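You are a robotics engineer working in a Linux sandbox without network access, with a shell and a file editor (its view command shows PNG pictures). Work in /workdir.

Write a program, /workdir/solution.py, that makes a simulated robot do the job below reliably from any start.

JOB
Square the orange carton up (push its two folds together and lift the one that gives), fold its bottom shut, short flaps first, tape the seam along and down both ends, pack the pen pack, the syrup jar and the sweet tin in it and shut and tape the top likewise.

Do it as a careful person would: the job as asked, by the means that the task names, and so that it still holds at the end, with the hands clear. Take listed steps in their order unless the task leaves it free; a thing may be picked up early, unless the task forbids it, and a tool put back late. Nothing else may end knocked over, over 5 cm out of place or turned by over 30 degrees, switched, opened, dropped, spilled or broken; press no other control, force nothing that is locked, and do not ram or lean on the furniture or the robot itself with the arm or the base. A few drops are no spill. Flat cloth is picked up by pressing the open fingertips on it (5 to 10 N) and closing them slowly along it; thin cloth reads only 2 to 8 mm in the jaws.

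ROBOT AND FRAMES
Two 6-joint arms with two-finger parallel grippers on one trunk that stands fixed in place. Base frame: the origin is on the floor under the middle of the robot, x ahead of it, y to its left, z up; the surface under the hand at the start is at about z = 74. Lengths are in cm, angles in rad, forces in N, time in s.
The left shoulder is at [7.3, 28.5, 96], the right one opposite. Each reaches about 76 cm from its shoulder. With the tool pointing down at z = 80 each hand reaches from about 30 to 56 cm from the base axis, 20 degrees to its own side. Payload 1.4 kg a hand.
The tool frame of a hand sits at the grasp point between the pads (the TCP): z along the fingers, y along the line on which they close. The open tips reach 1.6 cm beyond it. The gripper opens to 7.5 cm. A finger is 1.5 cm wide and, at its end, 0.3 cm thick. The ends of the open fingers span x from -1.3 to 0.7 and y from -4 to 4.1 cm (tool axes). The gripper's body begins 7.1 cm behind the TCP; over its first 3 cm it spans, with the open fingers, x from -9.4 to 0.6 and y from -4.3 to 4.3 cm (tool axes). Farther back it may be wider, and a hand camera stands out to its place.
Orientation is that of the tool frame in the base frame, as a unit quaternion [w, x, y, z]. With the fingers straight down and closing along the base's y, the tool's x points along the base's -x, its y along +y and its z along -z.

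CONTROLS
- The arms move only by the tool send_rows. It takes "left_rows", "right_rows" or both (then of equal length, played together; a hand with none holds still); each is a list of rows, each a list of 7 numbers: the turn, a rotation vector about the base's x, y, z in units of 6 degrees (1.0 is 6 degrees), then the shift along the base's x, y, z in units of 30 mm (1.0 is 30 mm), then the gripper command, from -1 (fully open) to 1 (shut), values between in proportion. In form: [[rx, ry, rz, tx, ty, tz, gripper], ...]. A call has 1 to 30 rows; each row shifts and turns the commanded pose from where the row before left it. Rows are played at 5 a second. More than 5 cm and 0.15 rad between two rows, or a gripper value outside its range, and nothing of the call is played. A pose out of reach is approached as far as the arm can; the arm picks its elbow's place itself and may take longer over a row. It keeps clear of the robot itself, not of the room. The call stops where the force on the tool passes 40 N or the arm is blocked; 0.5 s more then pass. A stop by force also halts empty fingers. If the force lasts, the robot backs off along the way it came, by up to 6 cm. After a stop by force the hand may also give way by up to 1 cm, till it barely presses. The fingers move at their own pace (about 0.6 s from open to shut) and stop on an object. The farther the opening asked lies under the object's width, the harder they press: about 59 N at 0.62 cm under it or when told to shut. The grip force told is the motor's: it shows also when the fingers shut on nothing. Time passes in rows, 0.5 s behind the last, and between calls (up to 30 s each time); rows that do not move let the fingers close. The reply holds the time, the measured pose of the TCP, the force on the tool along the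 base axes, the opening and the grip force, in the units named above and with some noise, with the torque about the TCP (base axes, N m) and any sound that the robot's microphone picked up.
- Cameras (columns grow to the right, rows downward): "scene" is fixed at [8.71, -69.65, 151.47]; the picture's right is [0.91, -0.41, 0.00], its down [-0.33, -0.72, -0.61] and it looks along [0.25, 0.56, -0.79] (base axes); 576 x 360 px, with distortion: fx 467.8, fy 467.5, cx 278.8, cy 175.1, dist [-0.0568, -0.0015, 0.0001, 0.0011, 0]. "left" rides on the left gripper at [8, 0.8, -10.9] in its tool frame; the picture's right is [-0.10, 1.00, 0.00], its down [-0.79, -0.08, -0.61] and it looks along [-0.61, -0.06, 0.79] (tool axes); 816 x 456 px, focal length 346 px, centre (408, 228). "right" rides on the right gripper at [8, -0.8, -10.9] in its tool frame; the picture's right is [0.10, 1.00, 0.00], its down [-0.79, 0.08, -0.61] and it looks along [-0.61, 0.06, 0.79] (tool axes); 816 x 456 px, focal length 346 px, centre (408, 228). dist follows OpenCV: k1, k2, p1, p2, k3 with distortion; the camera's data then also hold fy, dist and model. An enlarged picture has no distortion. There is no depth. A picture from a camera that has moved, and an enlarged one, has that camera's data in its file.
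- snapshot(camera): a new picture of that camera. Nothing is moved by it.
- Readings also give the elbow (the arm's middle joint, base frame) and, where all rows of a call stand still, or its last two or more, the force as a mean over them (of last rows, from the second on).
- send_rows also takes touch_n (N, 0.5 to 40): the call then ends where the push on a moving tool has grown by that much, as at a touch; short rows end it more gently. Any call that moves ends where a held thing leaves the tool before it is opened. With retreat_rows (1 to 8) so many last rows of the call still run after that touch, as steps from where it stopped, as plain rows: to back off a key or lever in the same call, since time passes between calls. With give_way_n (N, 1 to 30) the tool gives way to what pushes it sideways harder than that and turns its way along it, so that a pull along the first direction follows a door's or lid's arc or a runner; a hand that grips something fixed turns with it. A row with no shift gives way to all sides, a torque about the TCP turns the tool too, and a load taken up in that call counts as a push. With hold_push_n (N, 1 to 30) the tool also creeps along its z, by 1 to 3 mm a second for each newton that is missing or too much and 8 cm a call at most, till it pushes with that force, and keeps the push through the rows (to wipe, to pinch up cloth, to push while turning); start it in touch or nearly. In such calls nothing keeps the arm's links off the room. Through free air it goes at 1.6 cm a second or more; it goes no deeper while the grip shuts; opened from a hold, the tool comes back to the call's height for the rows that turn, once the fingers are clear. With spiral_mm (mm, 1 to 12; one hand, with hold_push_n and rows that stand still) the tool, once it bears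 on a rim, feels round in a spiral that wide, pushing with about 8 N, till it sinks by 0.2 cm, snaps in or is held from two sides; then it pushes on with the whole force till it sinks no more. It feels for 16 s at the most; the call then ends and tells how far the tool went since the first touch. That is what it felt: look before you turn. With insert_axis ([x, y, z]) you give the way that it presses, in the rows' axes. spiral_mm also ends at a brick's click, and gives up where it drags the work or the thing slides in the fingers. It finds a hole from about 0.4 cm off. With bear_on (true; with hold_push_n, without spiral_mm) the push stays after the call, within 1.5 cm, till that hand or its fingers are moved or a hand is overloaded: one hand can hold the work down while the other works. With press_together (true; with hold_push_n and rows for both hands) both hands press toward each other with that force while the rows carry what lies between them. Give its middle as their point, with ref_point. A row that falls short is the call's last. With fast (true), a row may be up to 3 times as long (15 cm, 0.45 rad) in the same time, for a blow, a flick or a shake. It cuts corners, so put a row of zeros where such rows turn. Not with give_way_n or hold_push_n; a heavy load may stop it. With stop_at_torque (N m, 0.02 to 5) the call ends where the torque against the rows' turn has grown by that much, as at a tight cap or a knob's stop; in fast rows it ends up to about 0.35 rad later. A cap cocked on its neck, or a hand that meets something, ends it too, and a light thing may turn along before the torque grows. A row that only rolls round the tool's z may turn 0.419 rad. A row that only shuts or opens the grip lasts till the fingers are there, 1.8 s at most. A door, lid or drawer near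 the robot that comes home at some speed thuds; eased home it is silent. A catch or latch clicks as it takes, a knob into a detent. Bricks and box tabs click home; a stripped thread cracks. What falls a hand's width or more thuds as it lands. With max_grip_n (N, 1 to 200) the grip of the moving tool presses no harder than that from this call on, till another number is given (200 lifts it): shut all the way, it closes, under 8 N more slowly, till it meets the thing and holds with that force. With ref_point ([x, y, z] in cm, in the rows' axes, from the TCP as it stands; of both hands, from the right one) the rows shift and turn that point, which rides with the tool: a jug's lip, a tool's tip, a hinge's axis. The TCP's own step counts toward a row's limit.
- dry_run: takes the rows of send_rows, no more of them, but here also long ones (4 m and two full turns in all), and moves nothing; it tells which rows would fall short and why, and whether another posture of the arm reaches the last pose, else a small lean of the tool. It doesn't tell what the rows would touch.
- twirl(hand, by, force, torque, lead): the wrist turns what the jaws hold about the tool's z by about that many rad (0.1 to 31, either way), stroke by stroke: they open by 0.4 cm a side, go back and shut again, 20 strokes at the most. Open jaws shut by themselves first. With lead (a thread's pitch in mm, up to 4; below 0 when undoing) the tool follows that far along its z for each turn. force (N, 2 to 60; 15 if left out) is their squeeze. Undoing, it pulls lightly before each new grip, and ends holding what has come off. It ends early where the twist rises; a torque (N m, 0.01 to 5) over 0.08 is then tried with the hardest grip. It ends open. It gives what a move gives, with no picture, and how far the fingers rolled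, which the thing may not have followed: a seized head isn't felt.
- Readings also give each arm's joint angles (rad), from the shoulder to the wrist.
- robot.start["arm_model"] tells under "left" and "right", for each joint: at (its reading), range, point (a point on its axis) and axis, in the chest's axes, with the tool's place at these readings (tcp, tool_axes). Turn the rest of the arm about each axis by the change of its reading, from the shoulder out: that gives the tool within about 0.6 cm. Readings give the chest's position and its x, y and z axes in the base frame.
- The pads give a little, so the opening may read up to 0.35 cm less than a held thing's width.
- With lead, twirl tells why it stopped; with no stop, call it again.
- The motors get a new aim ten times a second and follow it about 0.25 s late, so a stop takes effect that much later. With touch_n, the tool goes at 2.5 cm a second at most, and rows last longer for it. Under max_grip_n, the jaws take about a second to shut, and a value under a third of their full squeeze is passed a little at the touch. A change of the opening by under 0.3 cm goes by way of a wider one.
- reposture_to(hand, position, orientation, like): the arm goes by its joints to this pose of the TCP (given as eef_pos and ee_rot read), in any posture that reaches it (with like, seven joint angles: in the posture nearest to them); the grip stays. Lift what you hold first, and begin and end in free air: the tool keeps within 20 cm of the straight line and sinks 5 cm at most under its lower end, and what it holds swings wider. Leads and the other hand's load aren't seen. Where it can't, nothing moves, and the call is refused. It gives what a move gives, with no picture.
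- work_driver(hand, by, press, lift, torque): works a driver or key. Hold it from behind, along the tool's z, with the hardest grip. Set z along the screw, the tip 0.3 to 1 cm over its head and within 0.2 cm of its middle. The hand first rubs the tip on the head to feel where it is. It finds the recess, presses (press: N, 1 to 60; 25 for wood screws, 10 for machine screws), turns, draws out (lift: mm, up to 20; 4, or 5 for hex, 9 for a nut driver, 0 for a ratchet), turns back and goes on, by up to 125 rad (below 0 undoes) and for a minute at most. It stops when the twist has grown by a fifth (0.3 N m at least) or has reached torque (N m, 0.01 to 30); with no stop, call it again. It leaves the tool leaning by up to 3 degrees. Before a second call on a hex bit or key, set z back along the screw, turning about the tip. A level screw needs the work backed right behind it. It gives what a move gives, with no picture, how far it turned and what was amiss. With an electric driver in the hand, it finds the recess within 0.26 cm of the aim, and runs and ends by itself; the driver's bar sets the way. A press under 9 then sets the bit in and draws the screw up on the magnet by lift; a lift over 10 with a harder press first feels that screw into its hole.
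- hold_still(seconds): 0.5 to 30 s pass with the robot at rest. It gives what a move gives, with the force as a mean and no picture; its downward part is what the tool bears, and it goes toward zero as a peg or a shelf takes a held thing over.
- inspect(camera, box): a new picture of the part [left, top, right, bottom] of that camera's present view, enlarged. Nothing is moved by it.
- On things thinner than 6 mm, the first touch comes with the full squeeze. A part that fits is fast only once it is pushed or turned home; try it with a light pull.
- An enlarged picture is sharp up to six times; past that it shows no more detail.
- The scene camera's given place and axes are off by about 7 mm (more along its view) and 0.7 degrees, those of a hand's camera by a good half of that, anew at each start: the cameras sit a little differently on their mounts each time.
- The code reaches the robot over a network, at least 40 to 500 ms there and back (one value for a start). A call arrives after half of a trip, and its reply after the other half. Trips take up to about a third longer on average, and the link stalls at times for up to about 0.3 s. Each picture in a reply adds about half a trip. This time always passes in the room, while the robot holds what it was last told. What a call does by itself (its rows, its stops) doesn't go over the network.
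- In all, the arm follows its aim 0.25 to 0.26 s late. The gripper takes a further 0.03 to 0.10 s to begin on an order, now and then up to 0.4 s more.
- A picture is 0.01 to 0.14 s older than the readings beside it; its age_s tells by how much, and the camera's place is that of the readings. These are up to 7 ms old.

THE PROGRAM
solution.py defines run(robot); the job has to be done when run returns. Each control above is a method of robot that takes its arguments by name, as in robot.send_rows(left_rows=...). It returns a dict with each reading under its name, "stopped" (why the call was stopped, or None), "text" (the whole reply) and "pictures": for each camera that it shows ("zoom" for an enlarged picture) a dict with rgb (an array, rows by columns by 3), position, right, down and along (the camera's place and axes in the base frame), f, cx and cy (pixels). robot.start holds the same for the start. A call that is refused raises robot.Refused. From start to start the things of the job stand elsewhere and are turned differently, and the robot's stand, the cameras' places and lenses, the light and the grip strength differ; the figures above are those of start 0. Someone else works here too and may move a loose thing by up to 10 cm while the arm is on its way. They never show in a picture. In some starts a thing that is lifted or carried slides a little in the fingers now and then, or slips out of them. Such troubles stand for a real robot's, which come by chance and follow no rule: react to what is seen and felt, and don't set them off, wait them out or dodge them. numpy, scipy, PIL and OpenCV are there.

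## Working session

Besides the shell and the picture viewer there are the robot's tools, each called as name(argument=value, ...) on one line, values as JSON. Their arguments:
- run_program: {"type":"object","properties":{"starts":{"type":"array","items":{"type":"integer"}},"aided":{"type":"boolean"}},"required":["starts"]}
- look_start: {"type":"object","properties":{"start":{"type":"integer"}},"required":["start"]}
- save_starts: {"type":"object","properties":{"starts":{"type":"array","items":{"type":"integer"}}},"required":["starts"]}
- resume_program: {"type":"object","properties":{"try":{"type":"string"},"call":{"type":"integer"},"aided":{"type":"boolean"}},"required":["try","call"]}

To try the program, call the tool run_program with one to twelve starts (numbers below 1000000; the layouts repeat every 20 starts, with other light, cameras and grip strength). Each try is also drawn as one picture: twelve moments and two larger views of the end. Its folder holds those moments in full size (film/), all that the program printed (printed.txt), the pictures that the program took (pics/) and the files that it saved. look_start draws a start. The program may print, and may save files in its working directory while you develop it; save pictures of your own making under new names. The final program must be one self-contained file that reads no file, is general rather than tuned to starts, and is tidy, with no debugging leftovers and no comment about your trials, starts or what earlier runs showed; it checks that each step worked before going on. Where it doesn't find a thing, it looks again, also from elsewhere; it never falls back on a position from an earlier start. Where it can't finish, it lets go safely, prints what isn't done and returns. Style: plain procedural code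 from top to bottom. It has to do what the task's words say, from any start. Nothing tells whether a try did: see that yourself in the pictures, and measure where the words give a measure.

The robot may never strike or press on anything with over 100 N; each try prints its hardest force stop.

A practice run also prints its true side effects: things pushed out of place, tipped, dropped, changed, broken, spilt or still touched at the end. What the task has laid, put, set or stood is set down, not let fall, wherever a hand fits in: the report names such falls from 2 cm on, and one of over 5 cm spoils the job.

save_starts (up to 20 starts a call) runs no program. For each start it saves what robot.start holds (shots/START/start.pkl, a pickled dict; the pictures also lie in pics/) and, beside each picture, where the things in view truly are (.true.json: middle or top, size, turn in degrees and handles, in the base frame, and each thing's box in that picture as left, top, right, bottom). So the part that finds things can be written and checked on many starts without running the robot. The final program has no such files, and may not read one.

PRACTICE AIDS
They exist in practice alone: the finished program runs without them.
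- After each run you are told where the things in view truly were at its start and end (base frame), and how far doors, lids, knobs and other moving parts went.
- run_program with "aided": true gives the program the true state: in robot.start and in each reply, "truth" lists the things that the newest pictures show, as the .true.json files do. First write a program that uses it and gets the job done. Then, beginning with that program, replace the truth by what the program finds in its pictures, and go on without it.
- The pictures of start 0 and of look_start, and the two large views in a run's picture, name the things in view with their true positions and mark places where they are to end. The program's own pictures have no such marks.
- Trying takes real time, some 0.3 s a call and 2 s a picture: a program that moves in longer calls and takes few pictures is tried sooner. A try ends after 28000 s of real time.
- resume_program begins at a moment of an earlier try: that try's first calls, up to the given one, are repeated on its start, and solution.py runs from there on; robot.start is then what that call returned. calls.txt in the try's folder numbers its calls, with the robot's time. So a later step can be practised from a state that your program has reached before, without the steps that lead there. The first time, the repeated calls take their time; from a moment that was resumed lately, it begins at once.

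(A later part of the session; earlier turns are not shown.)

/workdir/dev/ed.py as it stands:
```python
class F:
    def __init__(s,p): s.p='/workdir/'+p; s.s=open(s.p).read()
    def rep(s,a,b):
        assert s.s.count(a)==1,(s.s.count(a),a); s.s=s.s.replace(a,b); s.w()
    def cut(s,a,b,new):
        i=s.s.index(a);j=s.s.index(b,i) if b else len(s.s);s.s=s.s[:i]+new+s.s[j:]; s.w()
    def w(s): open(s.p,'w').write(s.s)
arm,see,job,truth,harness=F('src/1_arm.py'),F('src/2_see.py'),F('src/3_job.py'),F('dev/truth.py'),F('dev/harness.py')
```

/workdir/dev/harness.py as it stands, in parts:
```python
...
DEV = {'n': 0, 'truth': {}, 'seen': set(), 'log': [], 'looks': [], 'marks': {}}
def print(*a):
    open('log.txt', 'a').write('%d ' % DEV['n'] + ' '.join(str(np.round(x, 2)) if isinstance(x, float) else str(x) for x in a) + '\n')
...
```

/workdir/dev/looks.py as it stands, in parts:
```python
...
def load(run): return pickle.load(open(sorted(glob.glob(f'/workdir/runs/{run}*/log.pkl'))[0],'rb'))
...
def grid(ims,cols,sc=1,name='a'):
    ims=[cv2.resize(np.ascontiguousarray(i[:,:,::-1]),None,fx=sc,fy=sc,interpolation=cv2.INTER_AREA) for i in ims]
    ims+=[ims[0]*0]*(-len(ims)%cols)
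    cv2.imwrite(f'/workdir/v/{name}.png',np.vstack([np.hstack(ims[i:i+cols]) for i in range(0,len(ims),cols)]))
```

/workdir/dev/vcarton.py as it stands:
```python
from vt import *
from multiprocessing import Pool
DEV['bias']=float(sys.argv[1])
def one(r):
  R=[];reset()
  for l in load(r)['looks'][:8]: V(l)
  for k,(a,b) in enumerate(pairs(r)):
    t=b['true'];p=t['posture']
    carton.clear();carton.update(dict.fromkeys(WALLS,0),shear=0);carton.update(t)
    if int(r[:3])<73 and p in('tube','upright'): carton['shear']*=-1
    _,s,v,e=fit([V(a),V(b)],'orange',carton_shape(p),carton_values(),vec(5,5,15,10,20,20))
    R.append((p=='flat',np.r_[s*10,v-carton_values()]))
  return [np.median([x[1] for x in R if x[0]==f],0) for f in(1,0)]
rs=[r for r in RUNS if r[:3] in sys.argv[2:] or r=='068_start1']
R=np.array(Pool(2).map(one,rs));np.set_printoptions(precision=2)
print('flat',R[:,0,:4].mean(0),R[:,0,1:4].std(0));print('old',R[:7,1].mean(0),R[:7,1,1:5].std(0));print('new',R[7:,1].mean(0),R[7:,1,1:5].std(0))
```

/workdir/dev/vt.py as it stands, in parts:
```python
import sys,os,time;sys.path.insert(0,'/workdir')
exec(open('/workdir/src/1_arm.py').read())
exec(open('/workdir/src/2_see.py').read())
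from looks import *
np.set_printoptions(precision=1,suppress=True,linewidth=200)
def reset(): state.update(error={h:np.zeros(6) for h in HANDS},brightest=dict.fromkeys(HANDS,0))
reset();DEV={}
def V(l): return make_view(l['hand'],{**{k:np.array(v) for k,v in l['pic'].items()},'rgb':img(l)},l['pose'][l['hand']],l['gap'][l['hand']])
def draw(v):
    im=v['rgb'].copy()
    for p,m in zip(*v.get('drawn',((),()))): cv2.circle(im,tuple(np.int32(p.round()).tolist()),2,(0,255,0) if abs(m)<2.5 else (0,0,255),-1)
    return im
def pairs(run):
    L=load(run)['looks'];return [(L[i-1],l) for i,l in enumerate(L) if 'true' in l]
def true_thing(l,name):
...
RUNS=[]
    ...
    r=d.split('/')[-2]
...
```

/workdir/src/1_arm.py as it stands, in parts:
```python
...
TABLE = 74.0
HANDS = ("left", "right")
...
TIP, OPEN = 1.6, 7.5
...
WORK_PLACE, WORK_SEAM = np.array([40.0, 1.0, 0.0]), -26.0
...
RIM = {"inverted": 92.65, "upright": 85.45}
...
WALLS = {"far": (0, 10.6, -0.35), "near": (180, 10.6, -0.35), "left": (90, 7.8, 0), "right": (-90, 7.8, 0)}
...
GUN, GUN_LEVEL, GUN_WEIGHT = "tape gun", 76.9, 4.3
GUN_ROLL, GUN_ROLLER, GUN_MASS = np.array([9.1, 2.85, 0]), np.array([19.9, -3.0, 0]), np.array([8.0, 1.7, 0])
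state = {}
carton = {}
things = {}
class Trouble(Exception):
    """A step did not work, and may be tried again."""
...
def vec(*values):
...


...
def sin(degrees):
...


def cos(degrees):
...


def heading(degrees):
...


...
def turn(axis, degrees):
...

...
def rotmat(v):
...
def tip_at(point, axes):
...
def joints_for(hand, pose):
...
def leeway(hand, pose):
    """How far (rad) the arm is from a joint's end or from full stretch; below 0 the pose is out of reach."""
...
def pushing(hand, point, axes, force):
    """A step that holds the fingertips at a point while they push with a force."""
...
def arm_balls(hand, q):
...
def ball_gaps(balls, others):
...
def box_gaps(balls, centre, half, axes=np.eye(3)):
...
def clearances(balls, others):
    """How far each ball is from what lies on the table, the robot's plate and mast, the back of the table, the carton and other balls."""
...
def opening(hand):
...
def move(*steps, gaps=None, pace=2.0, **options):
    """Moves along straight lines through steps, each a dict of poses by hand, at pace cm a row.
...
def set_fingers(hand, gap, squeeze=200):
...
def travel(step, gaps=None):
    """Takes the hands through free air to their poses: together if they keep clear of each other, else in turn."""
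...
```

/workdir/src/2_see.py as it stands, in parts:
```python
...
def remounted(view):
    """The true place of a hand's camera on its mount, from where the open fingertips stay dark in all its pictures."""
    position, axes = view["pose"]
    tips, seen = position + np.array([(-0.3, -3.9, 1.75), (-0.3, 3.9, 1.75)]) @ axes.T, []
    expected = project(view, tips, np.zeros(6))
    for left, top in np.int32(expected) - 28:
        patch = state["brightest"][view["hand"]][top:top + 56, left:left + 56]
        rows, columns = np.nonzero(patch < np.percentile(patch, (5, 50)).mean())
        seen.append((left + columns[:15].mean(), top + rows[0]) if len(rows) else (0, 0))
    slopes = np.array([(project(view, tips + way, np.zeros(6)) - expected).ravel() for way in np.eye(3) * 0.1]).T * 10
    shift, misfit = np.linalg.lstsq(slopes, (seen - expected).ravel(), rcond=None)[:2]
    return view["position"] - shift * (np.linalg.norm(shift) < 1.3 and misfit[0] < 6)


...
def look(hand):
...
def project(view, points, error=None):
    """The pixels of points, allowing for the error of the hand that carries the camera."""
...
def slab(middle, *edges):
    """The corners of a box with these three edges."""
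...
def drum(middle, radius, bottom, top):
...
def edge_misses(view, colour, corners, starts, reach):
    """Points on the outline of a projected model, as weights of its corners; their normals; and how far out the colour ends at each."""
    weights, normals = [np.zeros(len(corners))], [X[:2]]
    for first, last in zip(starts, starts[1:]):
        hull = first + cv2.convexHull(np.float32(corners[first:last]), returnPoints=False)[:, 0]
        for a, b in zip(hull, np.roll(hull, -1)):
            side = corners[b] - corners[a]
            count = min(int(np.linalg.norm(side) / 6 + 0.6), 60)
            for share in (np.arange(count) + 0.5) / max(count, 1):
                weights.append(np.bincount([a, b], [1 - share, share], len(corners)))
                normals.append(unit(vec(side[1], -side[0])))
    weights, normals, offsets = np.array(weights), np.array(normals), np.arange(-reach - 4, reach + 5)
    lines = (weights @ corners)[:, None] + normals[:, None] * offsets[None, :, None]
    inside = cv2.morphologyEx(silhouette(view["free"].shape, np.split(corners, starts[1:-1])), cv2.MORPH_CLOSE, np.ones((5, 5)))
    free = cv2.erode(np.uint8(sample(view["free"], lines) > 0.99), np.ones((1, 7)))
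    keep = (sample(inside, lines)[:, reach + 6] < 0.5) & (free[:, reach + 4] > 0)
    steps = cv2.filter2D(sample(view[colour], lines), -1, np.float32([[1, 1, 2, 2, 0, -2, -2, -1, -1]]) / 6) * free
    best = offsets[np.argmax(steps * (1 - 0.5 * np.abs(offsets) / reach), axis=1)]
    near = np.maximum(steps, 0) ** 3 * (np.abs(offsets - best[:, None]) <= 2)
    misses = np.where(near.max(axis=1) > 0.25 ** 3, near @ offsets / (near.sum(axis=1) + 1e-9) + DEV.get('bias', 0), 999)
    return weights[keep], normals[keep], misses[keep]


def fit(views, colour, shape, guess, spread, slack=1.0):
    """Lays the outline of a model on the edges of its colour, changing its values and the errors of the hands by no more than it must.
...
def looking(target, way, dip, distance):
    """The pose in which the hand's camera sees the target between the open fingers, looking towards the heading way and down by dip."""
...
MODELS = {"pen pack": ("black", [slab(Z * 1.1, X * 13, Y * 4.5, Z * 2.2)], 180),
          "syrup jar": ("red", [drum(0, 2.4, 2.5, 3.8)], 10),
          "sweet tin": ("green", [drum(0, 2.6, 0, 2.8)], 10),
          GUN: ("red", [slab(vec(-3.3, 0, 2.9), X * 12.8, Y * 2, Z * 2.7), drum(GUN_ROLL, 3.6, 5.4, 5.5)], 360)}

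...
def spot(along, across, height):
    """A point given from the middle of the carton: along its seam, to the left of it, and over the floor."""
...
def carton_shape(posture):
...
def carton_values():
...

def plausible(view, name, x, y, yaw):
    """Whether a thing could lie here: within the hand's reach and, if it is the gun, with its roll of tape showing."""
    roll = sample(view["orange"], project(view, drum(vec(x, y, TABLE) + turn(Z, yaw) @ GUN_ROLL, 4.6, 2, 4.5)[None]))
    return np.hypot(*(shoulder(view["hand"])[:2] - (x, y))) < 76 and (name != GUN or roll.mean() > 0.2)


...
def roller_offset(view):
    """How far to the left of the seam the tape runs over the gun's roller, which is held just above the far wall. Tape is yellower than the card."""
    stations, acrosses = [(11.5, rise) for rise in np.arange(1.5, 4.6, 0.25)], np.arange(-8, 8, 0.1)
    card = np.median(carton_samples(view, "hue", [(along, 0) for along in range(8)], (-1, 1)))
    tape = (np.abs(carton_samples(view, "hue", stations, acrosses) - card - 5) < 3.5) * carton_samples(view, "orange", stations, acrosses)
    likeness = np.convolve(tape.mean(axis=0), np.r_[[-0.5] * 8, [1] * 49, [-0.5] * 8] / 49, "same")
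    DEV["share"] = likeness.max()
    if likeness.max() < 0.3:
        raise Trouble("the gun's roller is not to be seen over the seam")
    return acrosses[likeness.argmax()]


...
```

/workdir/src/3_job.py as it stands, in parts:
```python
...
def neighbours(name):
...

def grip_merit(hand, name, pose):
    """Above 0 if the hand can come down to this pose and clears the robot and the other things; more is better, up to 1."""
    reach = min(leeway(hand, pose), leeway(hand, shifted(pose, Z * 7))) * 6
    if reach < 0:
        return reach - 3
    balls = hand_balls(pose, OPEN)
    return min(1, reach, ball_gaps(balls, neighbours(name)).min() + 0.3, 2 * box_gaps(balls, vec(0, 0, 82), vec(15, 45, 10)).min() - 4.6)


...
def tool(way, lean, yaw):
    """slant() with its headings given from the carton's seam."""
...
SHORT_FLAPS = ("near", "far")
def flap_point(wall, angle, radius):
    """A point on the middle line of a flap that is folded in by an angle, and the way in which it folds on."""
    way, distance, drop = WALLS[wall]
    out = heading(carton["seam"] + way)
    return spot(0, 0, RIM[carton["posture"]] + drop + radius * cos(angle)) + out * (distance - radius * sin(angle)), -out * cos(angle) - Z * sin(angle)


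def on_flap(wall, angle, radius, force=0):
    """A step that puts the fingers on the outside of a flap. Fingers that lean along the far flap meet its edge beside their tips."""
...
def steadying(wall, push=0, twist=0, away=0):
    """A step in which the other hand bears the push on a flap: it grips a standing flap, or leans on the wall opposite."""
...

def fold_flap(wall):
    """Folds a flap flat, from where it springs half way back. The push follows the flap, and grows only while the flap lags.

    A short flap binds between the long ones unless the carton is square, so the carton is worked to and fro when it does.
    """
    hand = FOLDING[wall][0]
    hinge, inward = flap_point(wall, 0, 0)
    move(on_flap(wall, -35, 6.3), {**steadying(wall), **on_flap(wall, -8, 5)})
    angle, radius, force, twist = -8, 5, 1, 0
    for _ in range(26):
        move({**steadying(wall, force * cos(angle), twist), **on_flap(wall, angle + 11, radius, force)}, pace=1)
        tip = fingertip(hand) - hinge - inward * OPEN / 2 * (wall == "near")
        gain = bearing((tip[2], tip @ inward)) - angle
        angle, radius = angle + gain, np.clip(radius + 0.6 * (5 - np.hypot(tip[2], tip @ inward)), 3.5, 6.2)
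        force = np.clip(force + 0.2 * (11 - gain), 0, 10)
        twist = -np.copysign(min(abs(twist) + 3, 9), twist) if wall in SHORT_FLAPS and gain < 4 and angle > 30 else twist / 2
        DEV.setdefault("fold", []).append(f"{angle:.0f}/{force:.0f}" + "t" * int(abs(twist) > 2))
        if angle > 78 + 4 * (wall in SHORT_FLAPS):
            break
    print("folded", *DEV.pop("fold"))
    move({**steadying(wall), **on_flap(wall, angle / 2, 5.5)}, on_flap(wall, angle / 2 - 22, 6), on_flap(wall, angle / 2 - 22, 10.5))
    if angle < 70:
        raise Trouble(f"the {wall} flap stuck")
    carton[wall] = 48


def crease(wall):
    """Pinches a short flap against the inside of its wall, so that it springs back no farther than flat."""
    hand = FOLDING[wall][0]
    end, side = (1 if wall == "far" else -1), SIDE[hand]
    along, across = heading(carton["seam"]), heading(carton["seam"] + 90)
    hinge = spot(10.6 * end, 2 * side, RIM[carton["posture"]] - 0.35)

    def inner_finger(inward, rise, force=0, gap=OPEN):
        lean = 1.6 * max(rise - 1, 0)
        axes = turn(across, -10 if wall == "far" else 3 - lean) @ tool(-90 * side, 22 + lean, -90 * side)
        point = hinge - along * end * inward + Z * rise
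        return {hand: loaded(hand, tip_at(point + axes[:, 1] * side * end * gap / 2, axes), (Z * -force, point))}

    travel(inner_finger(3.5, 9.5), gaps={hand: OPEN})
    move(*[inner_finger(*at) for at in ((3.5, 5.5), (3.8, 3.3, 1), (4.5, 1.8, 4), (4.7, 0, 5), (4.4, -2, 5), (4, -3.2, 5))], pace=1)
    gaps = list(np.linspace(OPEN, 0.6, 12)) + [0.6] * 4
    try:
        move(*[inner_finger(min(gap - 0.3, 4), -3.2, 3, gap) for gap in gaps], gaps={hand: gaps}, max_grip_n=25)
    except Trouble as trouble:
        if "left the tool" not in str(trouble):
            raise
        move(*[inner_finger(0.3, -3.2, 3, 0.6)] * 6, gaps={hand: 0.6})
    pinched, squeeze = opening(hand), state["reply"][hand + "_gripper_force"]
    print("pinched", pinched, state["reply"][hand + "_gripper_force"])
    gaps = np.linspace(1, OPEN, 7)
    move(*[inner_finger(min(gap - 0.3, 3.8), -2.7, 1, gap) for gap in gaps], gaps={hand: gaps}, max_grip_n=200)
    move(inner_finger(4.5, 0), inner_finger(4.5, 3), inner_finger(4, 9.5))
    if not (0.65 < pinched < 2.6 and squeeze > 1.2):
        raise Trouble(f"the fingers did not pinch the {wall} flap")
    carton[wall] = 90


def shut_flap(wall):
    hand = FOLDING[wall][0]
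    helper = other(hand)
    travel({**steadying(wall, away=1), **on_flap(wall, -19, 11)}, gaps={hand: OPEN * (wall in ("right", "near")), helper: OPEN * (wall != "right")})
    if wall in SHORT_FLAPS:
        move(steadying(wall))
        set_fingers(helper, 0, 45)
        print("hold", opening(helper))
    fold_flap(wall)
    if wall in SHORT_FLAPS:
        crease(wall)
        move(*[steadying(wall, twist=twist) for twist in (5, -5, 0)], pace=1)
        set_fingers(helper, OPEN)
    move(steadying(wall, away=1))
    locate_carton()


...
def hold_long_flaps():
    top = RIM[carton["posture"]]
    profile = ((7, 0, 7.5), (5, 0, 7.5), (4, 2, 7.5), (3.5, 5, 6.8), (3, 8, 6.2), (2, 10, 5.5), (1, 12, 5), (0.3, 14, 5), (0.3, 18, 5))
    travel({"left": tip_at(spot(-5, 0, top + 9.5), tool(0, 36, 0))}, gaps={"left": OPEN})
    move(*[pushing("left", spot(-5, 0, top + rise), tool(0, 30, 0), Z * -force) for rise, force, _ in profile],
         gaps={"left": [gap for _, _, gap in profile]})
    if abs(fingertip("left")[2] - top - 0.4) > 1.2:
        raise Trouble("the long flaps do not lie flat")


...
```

```bash
cd /workdir && cat > /tmp/e.py <<'E'
from ed import *
see.rep("[(-0.3, -3.9, 1.75), (-0.3, 3.9, 1.75)]","[(0.6, -3.9, TIP), (0.6, 3.9, TIP)]")
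E
./py /tmp/e.py && time ./py dev/vcarton.py 0.7 062 073; ./py dev/vcarton.py 0 062 073
```

```text
flat [ 9.74  0.07  0.34 -0.42] [0.16 0.45 0.5 ]
old [ 9.5   0.41  0.23 -0.34 -0.41 -1.58  0.33] [0.23 0.52 0.76 0.2 ]
new [ 9.66  0.32  0.08 -0.12 -0.72 -3.61 -0.98] [0.13 0.51 0.57 0.13]
flat [ 9.77  0.34  0.25 -0.44] [0.19 0.44 0.46]
old [ 9.5   0.58  0.23 -0.38 -0.44 -1.24  0.34] [0.24 0.53 0.74 0.16]
new [ 9.68  0.53  0.04 -0.16 -0.83 -2.83 -1.28] [0.13 0.54 0.58 0.19]
real	0m27.760s
user	0m51.647s
sys	0m0.859s
```

```bash
cd /workdir && cat > /tmp/e.py <<'E'
from ed import *
see.rep("DEV.get('bias', 0)","0.8")
E
./py /tmp/e.py; ./lg 073_start25 'Trouble|pinched|inv|folded|hold' 60 200; ./lg 073_start21 'Trouble|pinched|inv|folded|hold' 55 170; cat dev/rel.py dev/calls.py
```

```text
#### 073_start25
65 inv [41.3 1.3] se-21 sh-2 le-12 ri1 in0.98 tu0.53 E[1.1 0.9] -1 -0|#4@65|68 hold 0.26|81 folded 2/1 6/3 10/4 15/5 25/5 33/6 39/7 45/8 49/9t 52/10t 70/9t 86/8|85 pinched 2.54 17.3|93 inv [42.1 0.3] se-15 sh6 ne90 le-10 ri1 in0.97 E[1.2 1. ] -0 -0 n37|100 inv [40.3 1.8] se-25 sh4 ne90 le-4 ri1 in0.97 E[0.7 1. ] -0 -1 n37|103 hold 0.26|115 folded 2/1 14/1 20/2 30/2 34/4t 38/5 45/6 54/6 61/7 70/7 83/7|119 pinched 1.01 0.0|121 T: fold far flap: fingers did not pinch far flap.|127 inv [38.3 3.6] se-32 sh8 fa48 ne90 le-11 ri28 in0.78 E[-0. 2.3] -1 0 n38 f13|134 inv [40. 2.3] se-25 sh2 fa48 ne90 le-13 ri20 in0.77 E[-0.4 1.7] -0 -4 n38 f13|137 hold 0.26|150 folded 4/1 11/2 14/3 20/4 26/5 30/7 37/7 49/7 54/8 75/6 80/8 84/9t|154 pinched 0.82 0.0|156 T: fold far flap: fingers did not pinch far flap.|162 inv [38.7 4.5] se-29 sh15 fa48 ne90 le-15 ri27 in0.78 E[-0.1 2.2] -1 -1 n24 f13|169 inv [40.1 2.4] se-24 sh3 fa48 ne90 le-22 ri21 in0.76 E[-0.4 1.7] 1 -5 n34 f13|172 hold 0.25|184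 folded 4/1 10/2 15/3 20/4 27/5 32/6 36/8t 47/8 54/8 76/6 82/7|188 pinched 1.07 2.7|196 inv [37.2 5.7] se-24 sh18 fa90 ne90 le-15 ri42 in0.67 E[-1.6 3.6] 1 0 n24 f13|
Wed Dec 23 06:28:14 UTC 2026
#### 073_start21
61 inv [39.2 0.8] se-21 sh10 le-9 ri2 tu0.54 in0.97 E[1. -0.4] -1 -2|#4@61|68 inv [39.9 0.9] se-24 sh6 le-5 ri1 in0.97 E[1. -0.4] -1 -2|71 hold 0.24|85 folded -1/2 4/3 8/4 12/6 20/6 31/6 37/7 44/8 47/10t 50/10t 66/9t 82/8 100/7|89 pinched 0.95 4.3|97 inv [40.4 0.5] se-24 sh1 ne90 le-5 in0.97 E[1. -0.5] -2 -2 n90|100 hold 0.26|113 folded -5/3 6/3 13/3 23/4 29/5 31/6t 41/7 59/5 66/6 70/7t 79/8 92/7|117 pinched 1.45 5.8|125 inv [39.4 -0.4] se-28 sh1 fa90 ne90 le-5 ri-3 in0.98 E[1.1 -0.5] -2 -1 n89 f91|137 folded -4/2 -1/4 4/5 9/6 15/7 23/8 33/8 46/8 64/6 82/5|142 inv [39.4 -0.3] se-29 sh1 fa90 ne90 le40 ri-2 in0.98 E[1. -0.3] -2 -1|154 folded -1/2 5/3 11/4 17/5 25/5 35/6 44/6 54/6 65/6 78/6|159 inv [39.3 -0.2] se-31 sh1 fa90 ne90 le40 ri35 in0.96 E[1. -0.3] -1 -1|#5@159|
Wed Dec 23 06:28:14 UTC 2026
# rel.py run from to : tips relative to the carton as last located
import sys,pickle,glob,numpy as np
from scipy.spatial.transform import Rotation
np.set_printoptions(precision=1,suppress=True,linewidth=220)
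d=pickle.load(open(sorted(glob.glob('/workdir/runs/%s*/log.pkl'%sys.argv[1]))[0],'rb'))
c=[l['true'] for l in d['looks'] if 'true' in l and l['n']<=int(sys.argv[2])][-1]
T=Rotation.from_euler('z',c['seam'],degrees=True).as_matrix();o=c['centre']+[0,0,{'inverted':92.65,'upright':85.45}.get(c['posture'],74)]
for r in d['log']:
    if int(sys.argv[2])<=r['n']<=int(sys.argv[3]) and r['control']=='send_rows':
        s=[]
        for h in ('left','right'):
            w,x,y,z=r[h+'_ee_rot'];R=Rotation.from_quat([x,y,z,w]).as_matrix()
            s.append(f"{h[0]}{(np.array(r[h+'_eef_pos'])+R[:,2]*1.6-o)@T} F{np.round(np.array(r[h+'_ft_force'])@T).astype(int)}")
        print(r['n'],*[' '.join(x.split()) for x in s])
import sys,pickle,glob,numpy as np
from scipy.spatial.transform import Rotation
np.set_printoptions(precision=1,suppress=True,linewidth=220)
# calls.py run from to
d=pickle.load(open(sorted(glob.glob('/workdir/runs/%s*/log.pkl'%sys.argv[1]))[0],'rb'))
for r in d['log']:
    if int(sys.argv[2])<=r['n']<=int(sys.argv[3]) and r['control']=='send_rows':
        o=[]
        for h in ('left','right'):
            w,x,y,z=r[h+'_ee_rot'];R=Rotation.from_quat([x,y,z,w]).as_matrix()
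            o.append(f"{h[0]} tip{np.array(r[h+'_eef_pos'])+R[:,2]*1.6} F{np.array(r[h+'_ft_force'])} g{r[h+'_finger_gap']}")
        print(r['n'],[b for b in r['by'] if b not in('play','move','call','<lambda>')][-2:],r['time_s'],*o)
```

```bash
cd /workdir && cat > /tmp/g.py <<'E'
from vt import *
ims=[]
for r in [r for r in RUNS if r[:3]=='073']:
    reset();L=load(r)['looks']
    for l in L[:8]: V(l)
    for l in L:
        if l['kind']=='look_closely' and l.get('name')==GUN:
            v=V(l);things.clear();things.update(l['things'])
            pl,yaw=true_thing(l,GUN)
            c,parts,_=MODELS[GUN]
            s=fit([v],c,lambda:parts,vec(*pl[:2],yaw),vec(3,3,15),.4)
            print(r,l['n'],'%.2f'%s[1],(vec(*s[2][:2],0)-pl)@turn(Z,yaw),round(s[2][2]-yaw,1),s[3],round(yaw))
            if len(ims)<6 and (r[-2:]=='21' or len(ims)%2==0): ims.append(draw(v))
grid(ims,2)
E
./py /tmp/g.py; cat dev/looks.py
```

```text
073_start21 161 0.79 [0.  1.5 0. ] -2.9 [[-1.4 -1.5 -0.  -0.  -0.   0.2]] 23
073_start21 163 0.74 [0.1 1.5 0. ] -3.1 [[-1.3 -1.5 -0.   0.  -0.   0.1]] 23
073_start21 172 0.78 [-0.   0.9  0. ] -2.2 [[ 0.3 -1.6 -0.   0.  -0.   0.3]] 51
073_start21 174 0.80 [1.  0.5 0. ] -3.0 [[-1.1 -0.1 -0.3 -0.   0.   0.2]] 51
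073_start21 176 0.72 [1.1 0.5 0. ] -2.9 [[-1.  -0.7 -0.3  0.   0.  -0.2]] 51
073_start21 207 0.85 [1.  0.7 0. ] -3.3 [[-1.  -0.  -0.3 -0.   0.   0.1]] 50
073_start21 217 0.74 [1.1 0.5 0. ] -3.2 [[-1.1 -0.9 -0.3  0.   0.  -0.1]] 50
073_start21 248 0.86 [1.  0.7 0. ] -2.8 [[-1.   0.1 -0.3 -0.   0.   0.1]] 48
073_start21 250 0.76 [1.  0.5 0. ] -2.6 [[-1.1 -0.8 -0.3  0.   0.  -0.2]] 48
073_start21 281 0.87 [0.9 0.8 0. ] -3.7 [[-1.  -0.1 -0.3 -0.   0.   0. ]] 48
073_start26 214 0.80 [0.2 0.3 0. ] -1.1 [[-0.2 -0.1 -0.1 -0.2 -0.   0.3]] 29
073_start26 216 0.82 [0.2 0.3 0. ] -1.1 [[-0.2 -0.2 -0.1 -0.2 -0.   0.3]] 29
073_start26 225 0.82 [0.1 0.4 0. ] -1.9 [[-0.4 -0.3 -0.3 -0.2  0.   0.3]] 50
073_start26 227 0.74 [0.3 0.4 0. ] -1.4 [[-0.1 -0.5 -0.  -0.   0.   0. ]] 50
073_start39 178 0.96 [-0.1 -0.4  0. ] -0.6 [[-2.1 -0.9 -0.3 -0.  -0.   0.3]] 15
073_start39 187 0.87 [ 0.1 -0.3  0. ] -1.0 [[-1.8 -1.1 -0.2 -0.   0.   0.2]] 51
073_start39 189 0.90 [-0.2 -0.4  0. ] -1.1 [[-1.9 -1.1 -0.5 -0.1 -0.   0.3]] 51
073_start39 237 0.86 [-0.  -0.3  0. ] -0.9 [[-1.9 -1.2 -0.5 -0.1 -0.   0.3]] 51
073_start39 261 0.73 [-0.1 -0.2  0. ] -1.2 [[-0.1 -0.7 -0.  -0.1 -0.   0.2]] 51
073_start39 292 0.73 [-0.1 -0.1  0. ] -1.1 [[-0.1 -0.8 -0.  -0.  -0.   0.2]] 51
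073_start39 316 0.77 [-0.1 -0.2  0. ] -0.3 [[-0.2 -0.9 -0.  -0.  -0.   0.2]] 50
import pickle,cv2,numpy as np,glob,sys
def load(run): return pickle.load(open(sorted(glob.glob(f'/workdir/runs/{run}*/log.pkl'))[0],'rb'))
def img(l): return cv2.imdecode(l['pic']['rgb'],1)
def grid(ims,cols,sc=1,name='a'):
    ims=[cv2.resize(np.ascontiguousarray(i[:,:,::-1]),None,fx=sc,fy=sc,interpolation=cv2.INTER_AREA) for i in ims]
    ims+=[ims[0]*0]*(-len(ims)%cols)
    cv2.imwrite(f'/workdir/v/{name}.png',np.vstack([np.hstack(ims[i:i+cols]) for i in range(0,len(ims),cols)]))
```

View /workdir/v/a.png

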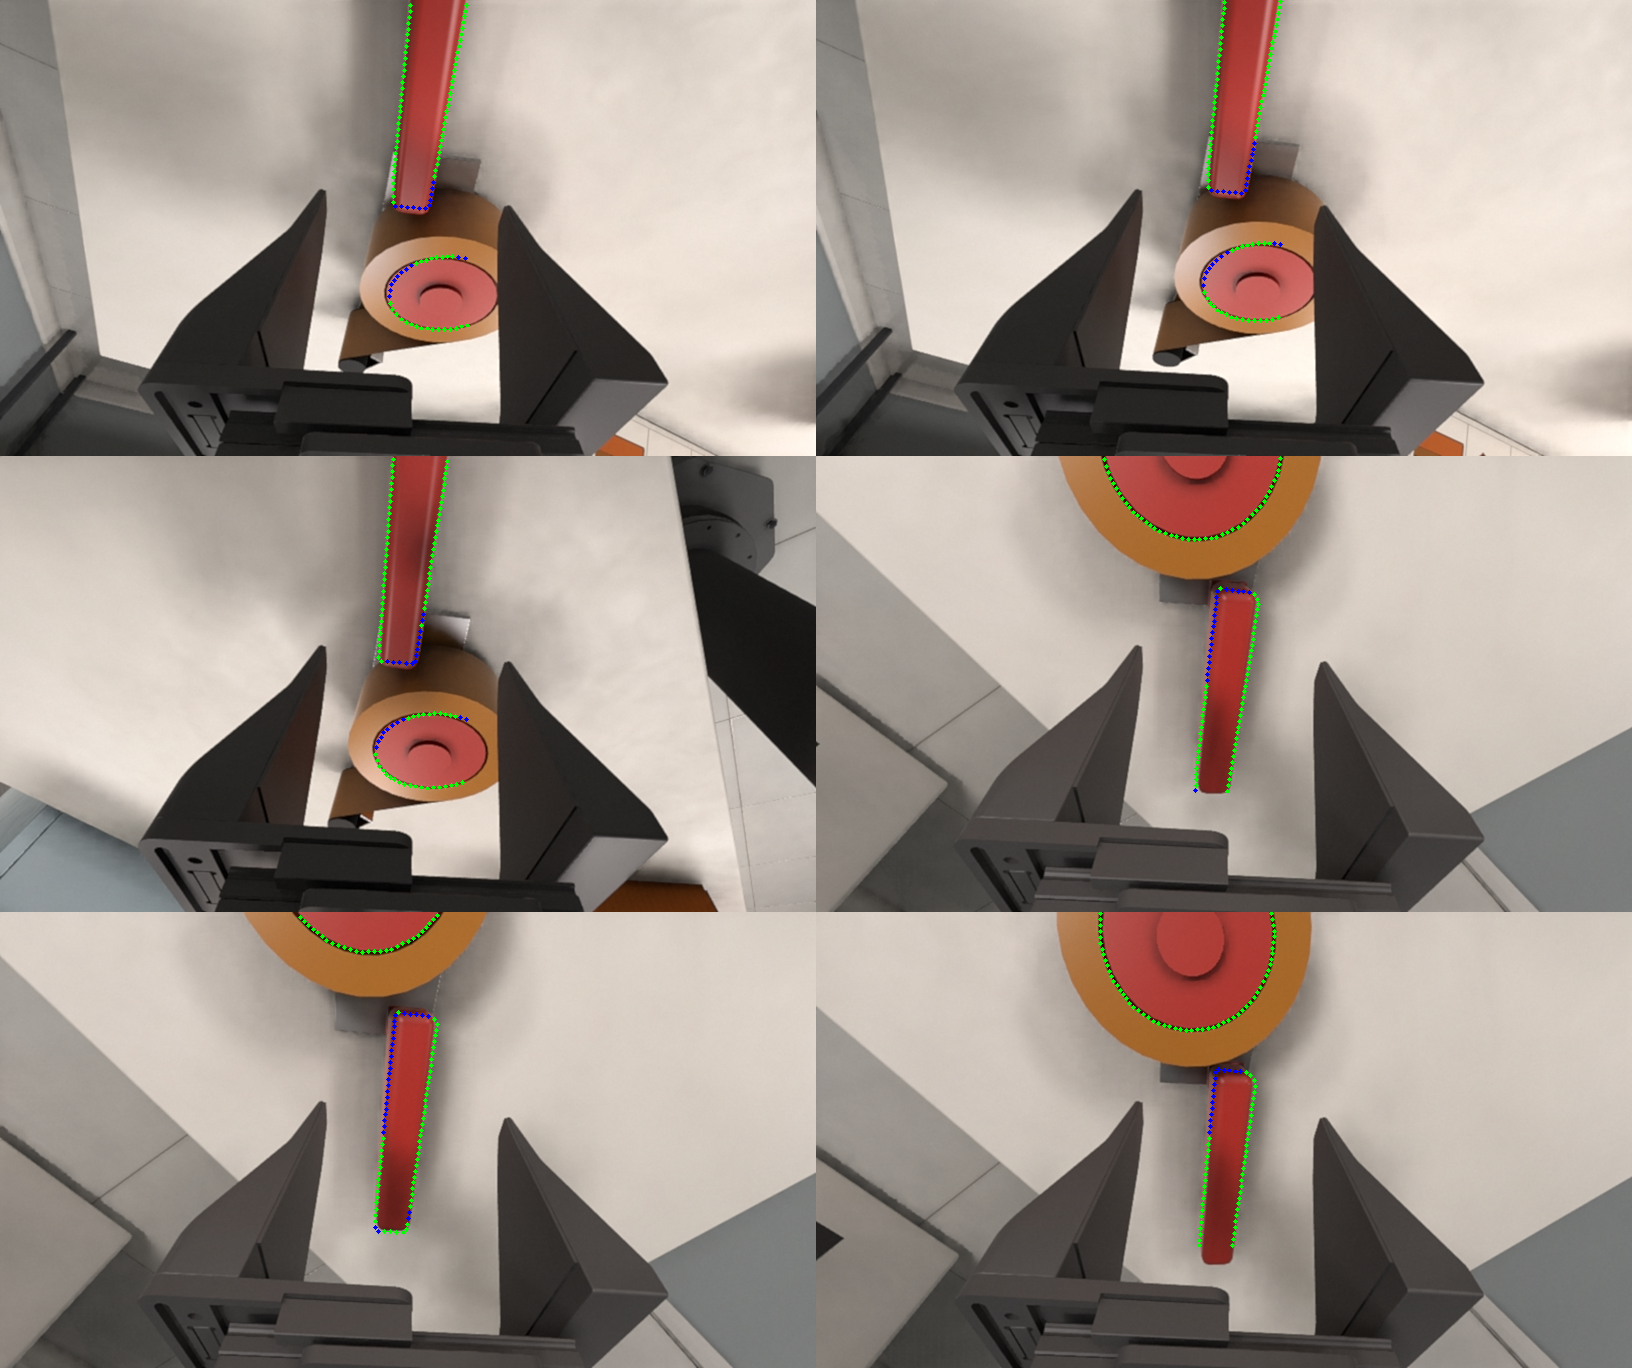

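```bash
cd /workdir && cat > /tmp/g2.py <<'E'
from vt import *
from multiprocessing import Pool
VS=[]
for r in [r for r in RUNS if r[:3]=='073']:
    reset();L=load(r)['looks']
    for l in L[:8]: V(l)
    VS+=[(V(l),true_thing(l,GUN)) for l in L if l['kind']=='look_closely' and l.get('name')==GUN][:5]
def ev(p):
    a,b,z,w,h,c,hz,hr=p
    parts=[np.vstack([slab(vec((a+b)/2,0,z),X*(b-a),Y*w,Z*(h-c)),slab(vec((a+b)/2,0,z),X*(b-a),Y*(w-c),Z*h)]),drum(GUN_ROLL,hr,hz,hz+.1)]
    return np.mean([fit([v],'red',lambda:parts,vec(*pl[:2],yaw),vec(3,3,15),.4)[1] for v,(pl,yaw) in VS])
P=[(-9.7,3.1,2.9,2,2.7,0,5.4,3.6),(-9.7,3.5,2.9,2,2.7,0,5.4,3.6),(-9.7,3.5,2.9,2.2,2.7,0.5,5.4,3.6),(-9.5,3.5,2.9,2.2,3,0.6,5.4,3.6),(-9.5,3.5,2.9,2.3,3.2,0.8,5.4,3.6),(-9.5,3.5,2.9,2.2,3,0.6,5.4,3.7),(-9.5,3.7,2.9,2.2,3,0.6,5.4,3.65),(-9.5,3.5,2.7,2.1,2.7,0,5.4,3.65),(-9.5,3.5,2.9,2.1,2.7,0,5.4,3.65),(-9.5,3.5,2.9,2.2,2.7,0,5.4,3.65)]
for p,s in zip(P,Pool(2).map(ev,P)): print(p,round(s,3))
E
./py /tmp/g2.py
```

```text
(-9.7, 3.1, 2.9, 2, 2.7, 0, 5.4, 3.6) 0.808
(-9.7, 3.5, 2.9, 2, 2.7, 0, 5.4, 3.6) 0.828
(-9.7, 3.5, 2.9, 2.2, 2.7, 0.5, 5.4, 3.6) 0.888
(-9.5, 3.5, 2.9, 2.2, 3, 0.6, 5.4, 3.6) 0.891
(-9.5, 3.5, 2.9, 2.3, 3.2, 0.8, 5.4, 3.6) 0.89
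(-9.5, 3.5, 2.9, 2.2, 3, 0.6, 5.4, 3.7) 0.906
(-9.5, 3.7, 2.9, 2.2, 3, 0.6, 5.4, 3.65) 0.885
(-9.5, 3.5, 2.7, 2.1, 2.7, 0, 5.4, 3.65) 0.885
(-9.5, 3.5, 2.9, 2.1, 2.7, 0, 5.4, 3.65) 0.89
(-9.5, 3.5, 2.9, 2.2, 2.7, 0, 5.4, 3.65) 0.886
```

```bash
cd /workdir && cat > /tmp/e.py <<'E'
from ed import *
see.rep("[slab(vec(-3.3, 0, 2.9), X * 12.8, Y * 2, Z * 2.7), drum(GUN_ROLL, 3.6, 5.4, 5.5)]","[slab(vec(-3, 0, 2.9), X * 13, Y * 2.1, Z * 2.7), drum(GUN_ROLL, 3.7, 5.4, 5.5)]")
see.rep('''def plausible(''','''def sighted(hand, along):
    """Where a hand that is close by sees the middle of the carton's rim at a station, from where that is noted. The hand's own error drops out."""
    view, rim = {**look(hand), "error": np.zeros(6)}, RIM[carton["posture"]]
    _, share, (x, y, seam, *rest), (error,) = fit([view], "orange", carton_shape(carton["posture"]), carton_values(), vec(1.5, 1.5, 4, 4, 6, 6))
    position, axes = view["pose"]
    seen = vec(x, y, rim) + heading(seam) * along - position - axes @ error[3:]
    offset = (position + seen @ rotmat(axes @ np.radians(error[:3])) - spot(along, 0, rim)) * (1, 1, 0)
    print("sight", hand[0], share, offset @ turn(Z, carton["seam"]))
    return offset * (share > 0.5)


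def plausible(''')
see.rep("[(along, 0) for along in range(8)], (-1, 1)","[(along, 0) for along in range(5, 10)], (-4.5, 4.5)")
job.rep('''    return spot(0, 0, RIM[carton["posture"]] + drop + radius * cos(angle)) + out * (distance - radius * sin(angle)), -out * cos(angle) - Z * sin(angle)''',
'''    hinge = spot(0, 0, RIM[carton["posture"]] + drop) + out * distance + state["offset"]
    return hinge + (Z * cos(angle) - out * sin(angle)) * radius, -out * cos(angle) - Z * sin(angle)''')
job.rep('''    hinge = spot(10.6 * end, 2 * side, RIM[carton["posture"]] - 0.35)
''','')
job.rep('''point = hinge - along * end * inward + Z * rise''','''point = flap_point(wall, 90, inward)[0] + across * 2 * side + Z * rise''')
job.rep('''    along, across = heading(carton["seam"]), heading(carton["seam"] + 90)
''','''    across = heading(carton["seam"] + 90)
''')
job.rep('''    travel(inner_finger(3.5, 9.5), gaps={hand: OPEN})
''','''    travel(inner_finger(3.5, 9.5), gaps={hand: OPEN})
    state["offset"] = sighted(hand, 10.6 * end) * DEV.get("use", 0)
''')
job.rep('''inner_finger(4, 9.5))
''','''inner_finger(4, 9.5))
    look(hand)
''')
job.cut('''    travel({**steadying(wall, away=1), **on_flap(wall, -19, 11)}''','''    fold_flap(wall)
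    if''','''    state["offset"] = np.zeros(3)
    travel({**steadying(wall, away=1), **on_flap(wall, -19, 11)}, gaps={hand: OPEN * (wall != "left"), helper: OPEN * (wall != "right")})
    if wall in SHORT_FLAPS:
        move(steadying(wall))
        set_fingers(helper, 0, 45)
        if not 0.12 < opening(helper) < 0.6:
            raise Trouble("the steadying hand missed its flap")
        state["offset"] = sighted(hand, 10.6 * cos(WALLS[wall][0])) * DEV.get("use", 0)
    if wall == "far":
        set_fingers(hand, 0)
''')
job.rep('''        if angle > 78 + 4 * (wall in SHORT_FLAPS):
            break
    print("folded", *DEV.pop("fold"))
''','''        if angle > 82:
            break
    print("folded", *DEV.pop("fold"))
    if wall not in SHORT_FLAPS and angle > 70:
        move(*[{**steadying(wall), **on_flap(wall, 92, 5.3, 8)}] * 15)
''')
job.cut('''    travel({"left": tip_at(spot(-5, 0, top + 9.5)''','''         gaps={"left": [gap for''','''    travel({"left": tip_at(spot(-5, 0, top + 9.5), tool(0, 36, 0))}, gaps={"left": OPEN})
    middle = spot(-5, 3.75 * (sin(carton["right"]) - sin(carton["left"])), top) + sighted("left", -5) * DEV.get("use", 0)
    move(*[pushing("left", middle + Z * rise, tool(0, 30, 0), Z * -force) for rise, force, _ in profile],
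''')
# packing
job.rep('''    return min(1, reach, ball_gaps(balls, neighbours(name)).min() + 0.3, 2 * box_gaps(balls, vec(0, 0, 82), vec(15, 45, 10)).min() - 4.6)''',
'''    return min(1, reach, ball_gaps(balls, neighbours(name)).min() + 0.3, 2 * box_gaps(balls, vec(0, 0, 82), vec(15, 45, 10)).min() - 4.6,
               box_gaps(balls, WORK_PLACE + Z * TABLE, vec(11, 8, 30), turn(Z, WORK_SEAM)).min() - 2.5 if beside_carton else 1)''')
job.rep('''def grip_merit(hand, name, pose):''','''def grip_merit(hand, name, pose, beside_carton=False):''')
E
./py /tmp/e.py; grep -n "grip_merit\|best_grip" src/3_job.py; cat dev/mock.py | head -50
```

```text
26:def grip_merit(hand, name, pose, beside_carton=False):
43:def best_grip(hand, name, place, yaw, lean, roll=0):
45:    merits = [(grip_merit(hand, name, grip_pose(name, place, way, lean, roll)), way) for way in grip_yaws(hand, name, place, yaw)]
107:            ways = [(best_grip(hand, name, place, yaw, lean, roll)[1], best_grip(hand, name, *goal, lean)[1])]
110:            merit = min(grip_merit(hand, name, pose) for pose in poses)
160:               best_grip("left", name, place, yaw, PACKING[name][0])[0])
543:    pose = take("left", name, lambda place, yaw: grip_pose(name, place, best_grip("left", name, place, yaw, lean)[1], lean))
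import sys,time,os;sys.path.insert(0,'/workdir');os.chdir('/tmp')
import solution as S
from solution import *
import builtins;print=builtins.print;S.print=lambda*a:None
M={}
def play(paths,**o):
    for i in range(max(map(len,paths.values()))):
        for h,p in paths.items(): state['pose'][h],state['gap'][h]=p[i]
        B={h:arm_balls(h,joints_for(h,state['pose'][h])) for h in HANDS}
        for h in paths:
            c=clearances(B[h],B[HANDS[h=='left']]).min(1);tr='travel' in [f.name for f in traceback.extract_stack()]
            v=np.r_[leeway(h,state['pose'][h])*10,c[0]+4,c[1],(state['pose'][h][0]+state['pose'][h][1]@vec(-4.6,0,-17.4))[0],c[3],c[4] if tr else 99,c[5]+1]
            M[h]=np.minimum(M.get(h,99),v)
        M['rows']=M.get('rows',0)+1
S.play=play;S.measured=lambda h:state['pose'][h];S.call=lambda*a,**k:None;S.look_closely=lambda*a:True
class Soft(Exception):
    pass
state.update(heard='',skew=0,adrift=set(),load={h:np.zeros((0,4)) for h in HANDS},gap=dict.fromkeys(HANDS,OPEN))
state['reply']=dict(left_gripper_force=0,right_gripper_force=0);state['rest']=WATCH;S.locate_carton=lambda*a:None;carton['shear']=0;S.keep_view=lambda*a:None;state['pose']=dict(state['rest'])
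def t(name,f,*a):
    M.clear();t0=time.time()
    try: f(*a);rest()
    except Trouble as e: print('  TROUBLE',e,[f'{f.name}:{f.lineno}' for f in traceback.extract_tb(e.__traceback__)][1:]);state['pose']=dict(state['rest']);state['load']={h:np.zeros((0,4)) for h in HANDS}
    print('%-12s'%name,'%.1fs'%(time.time()-t0),M.get('rows'),*[f'{h[0]}{M[h]}' for h in HANDS if h in M])
if __name__=='__main__':
    print('leeway*10 table plate wristx leaflet carton(travel) other')
    t('survey',settle,SURVEYS[0])
    for x in(35,40):
        carton.update(posture='flat',centre=vec(x,-10,0),seam=0)
        S.fingertip=lambda h:vec(x,-10.5+18.5*SIDE[h],74.3);t('square',square_up)
        S.fingertip=lambda h:heading(carton['seam']+90)*8*SIDE[h];t('upend',carry,'inverted')
    for p in('inverted','upright'):
        S.fingertip=lambda h:heading(carton['seam']+90)*8*SIDE[h]
        if p=='upright':
            t('turn',carry,'on end');t('turn',carry,'upright')
            things.update({'pen pack':(vec(42,20,0),0),'syrup jar':(vec(30,20,0),0),'sweet tin':(vec(55,18,0),0)})
            for n in PACKING: S.opening=lambda h:GOODS[n][1];print(parking_merit(n,*things[n]));t(n,pack,n)
        t('carry',carry,p)
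        for w in WALLS: t('fold '+w,fold_flap,w)
        for w in('far','near'): S.opening=lambda h:1.3;t('crease '+w,crease,w)
        S.opening=lambda h:2.2;things[GUN]=(vec(40,-60,0),0);t('gun',shift,'right',GUN,GUN_STAND)
        S.fingertip=lambda h:Z*RIM[p];t('tape',tape)
```

```bash
cd /workdir && cat > /tmp/f.py <<'E'
from vt import *
state.update(gap=dict.fromkeys(HANDS,OPEN),load=dict.fromkeys(HANDS,np.zeros((0,4))))
carton.update(posture='inverted',centre=WORK_PLACE,seam=WORK_SEAM)
for way in(85,95,105,115):
  for dip in(25,35,45):
    for d in(26,32):
      p=looking(spot(6,0,87),way,dip,d);q=joints_for('right',p);cam=p[0]+p[1]@vec(8,0,-10.9)
      print(way,dip,d,'%.2f'%leeway('right',p),clearances(arm_balls('right',q),np.zeros((0,4))).min(1)[3:5],(cam-spot(10.7,0,0))@turn(Z,WORK_SEAM))
E
./py /tmp/f.py
```

```text
85 25 26 0.60 [15.9  1.7] [  3.7 -22.   98. ]
85 25 32 0.42 [17.8  6. ] [  5.7 -27.1 100.5]
85 35 26 0.41 [16.8  0.8] [  2.9 -19.9 101.9]
85 35 32 0.25 [19.1  4.3] [  4.7 -24.5 105.4]
85 45 26 0.19 [17.5 -0.6] [  1.9 -17.2 105.4]
85 45 32 0.02 [20.3  2.5] [  3.4 -21.1 109.6]
95 25 26 0.38 [14.5  2. ] [  7.4 -20.2  98. ]
95 25 32 0.18 [15.6  6.5] [ 10.2 -24.9 100.5]
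95 35 26 0.25 [15.5  0.9] [  6.3 -18.3 101.9]
95 35 32 0.06 [17.2  5.1] [  8.8 -22.5 105.4]
95 45 26 0.07 [16.5 -0.5] [  4.8 -15.8 105.4]
95 45 32 -0.16 [18.7  3.3] [  7.  -19.4 109.6]
105 25 26 0.11 [13.2  1.5] [ 10.8 -17.8  98. ]
105 25 32 -0.15 [13.5  6. ] [ 14.3 -21.9 100.5]
105 35 26 0.04 [14.4  0.5] [  9.3 -16.1 101.9]
105 35 32 -0.27 [15.4  4.4] [ 12.5 -19.8 105.4]
105 45 26 -0.10 [15.5 -0.6] [  7.4 -13.9 105.4]
105 45 32 -0.59 [22.5  7.6] [ 10.1 -17.1 109.6]
115 25 26 -0.35 [13.4  1.3] [ 13.6 -14.8  98. ]
115 25 32 -0.83 [20.8  9.4] [ 17.8 -18.3 100.5]
115 35 26 -0.40 [15.7  0.4] [ 11.9 -13.4 101.9]
115 35 32 -0.83 [23.7 10.6] [ 15.7 -16.5 105.4]
115 45 26 -0.52 [18.9  2.5] [  9.6 -11.6 105.4]
115 45 32 -0.88 [27.3 12.5] [ 12.9 -14.2 109.6]
```

```bash
cd /workdir && cat > /tmp/f.py <<'E'
from vt import *
state.update(gap=dict.fromkeys(HANDS,OPEN),load=dict.fromkeys(HANDS,np.zeros((0,4))))
carton.update(posture='inverted',centre=WORK_PLACE,seam=WORK_SEAM)
for t,way,dip,d in [((58,-3,80),85,40,32),((58,-3,80),80,45,32),((56,-3,80),90,45,30),((58,-6,78),85,50,30),((60,-6,78),80,48,32),((57,-6,78),88,48,31)]:
      p=looking(vec(*t),way,dip,d);q=joints_for('right',p);cam=p[0]+p[1]@vec(8,-.8,-10.9)
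      v=dict(pose=p,position=cam,right=p[1]@vec(.1,1,0),down=p[1]@vec(-.79,.08,-.61),along=p[1]@vec(-.61,.06,.79),f=346,cx=408,cy=228,error=np.zeros(6))
      print(t,way,dip,d,'%.2f'%leeway('right',p),clearances(arm_balls('right',q),np.zeros((0,4))).min(1)[3:5],(cam-spot(10.7,0,0))@turn(Z,WORK_SEAM),*[project(v,spot(10.9,a,z)).round() for z in(92,81.5) for a in(-5,5)])
E
./py /tmp/f.py
```

```text
(58, -3, 80) 85 40 32 -0.73 [14.3 10.4] [ 16.8 -18.3 100.6] [563. 273.] [467. 314.] [537. 144.] [462. 209.]
(58, -3, 80) 80 45 32 -0.78 [16.7 10.4] [ 14.2 -17.2 102.6] [567. 249.] [475. 311.] [533. 128.] [466. 207.]
(56, -3, 80) 90 45 30 -0.80 [16.2  9.6] [ 15.5 -15.3 101.2] [554. 273.] [444. 325.] [523. 143.] [441. 214.]
(58, -6, 78) 85 50 30 -0.89 [16.4 10.8] [ 16.2 -16.1 101. ] [585. 310.] [477. 366.] [541. 180.] [465. 252.]
(60, -6, 78) 80 48 32 -0.94 [18.4 13.1] [ 17.  -17.9 101.8] [600. 295.] [502. 349.] [557. 172.] [487. 242.]
(57, -6, 78) 88 48 31 -0.79 [14.6 10.1] [ 16.8 -17.5 101. ] [553. 312.] [454. 358.] [521. 186.] [448. 249.]
```

```bash
cd /workdir && cat > /tmp/f.py <<'E'
from vt import *
state.update(gap=dict.fromkeys(HANDS,OPEN),load=dict.fromkeys(HANDS,np.zeros((0,4))))
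carton.update(posture='inverted',centre=WORK_PLACE,seam=WORK_SEAM)
for t,way,dip,d in [((44,-2,86),100,15,30),((44,-2,86),105,15,28),((44,-2,86),100,20,28),((44,-2,84),100,20,28),((44,-2,84),105,20,28),((42,-2,84),105,20,28),((44,-2,88),105,10,28)]:
      p=looking(vec(*t),way,dip,d);q=joints_for('right',p);cam=p[0]+p[1]@vec(8,-.8,-10.9)
      v=dict(pose=p,position=cam,right=p[1]@vec(.1,1,0),down=p[1]@vec(-.79,.08,-.61),along=p[1]@vec(-.61,.06,.79),f=346,cx=408,cy=228,error=np.zeros(6))
      print(t,way,dip,d,'%.2f'%leeway('right',p),clearances(arm_balls('right',q),np.zeros((0,4))).min(1)[[0,3,4]],(cam-spot(10.7,0,0))@turn(Z,WORK_SEAM),*[project(v,spot(10.9,a,z)).round() for z in(92,81.5) for a in(-5,5)])
E
./py /tmp/f.py
```

```text
(44, -2, 86) 100 15 30 0.22 [12.9 13.2  5.8] [ 11.9 -23.9  93.8] [360. 231.] [298. 233.] [374.  74.] [310. 116.]
(44, -2, 86) 105 15 28 0.14 [12.4 12.2  4.7] [ 12.6 -20.8  93.2] [368. 237.] [288. 237.] [382.  65.] [301. 108.]
(44, -2, 86) 100 20 28 0.29 [13.5 13.9  3.8] [ 10.3 -21.8  95.6] [358. 225.] [289. 238.] [373.  60.] [305. 115.]
(44, -2, 84) 100 20 28 0.36 [11.5 12.7  2.9] [ 10.3 -21.8  93.6] [354. 260.] [286. 264.] [370.  89.] [303. 138.]
(44, -2, 84) 105 20 28 0.22 [11.5 11.9  3.2] [ 12.1 -20.3  93.6] [365. 261.] [282. 263.] [380.  89.] [299. 134.]
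(42, -2, 84) 105 20 28 0.28 [11.5 13.5  2. ] [ 10.3 -21.2  93.6] [328. 257.] [254. 260.] [347.  80.] [273. 128.]
(44, -2, 88) 105 10 28 0.04 [12.7 11.9  5. ] [ 12.9 -21.2  92.9] [370. 214.] [292. 212.] [384.  38.] [302.  81.]
```

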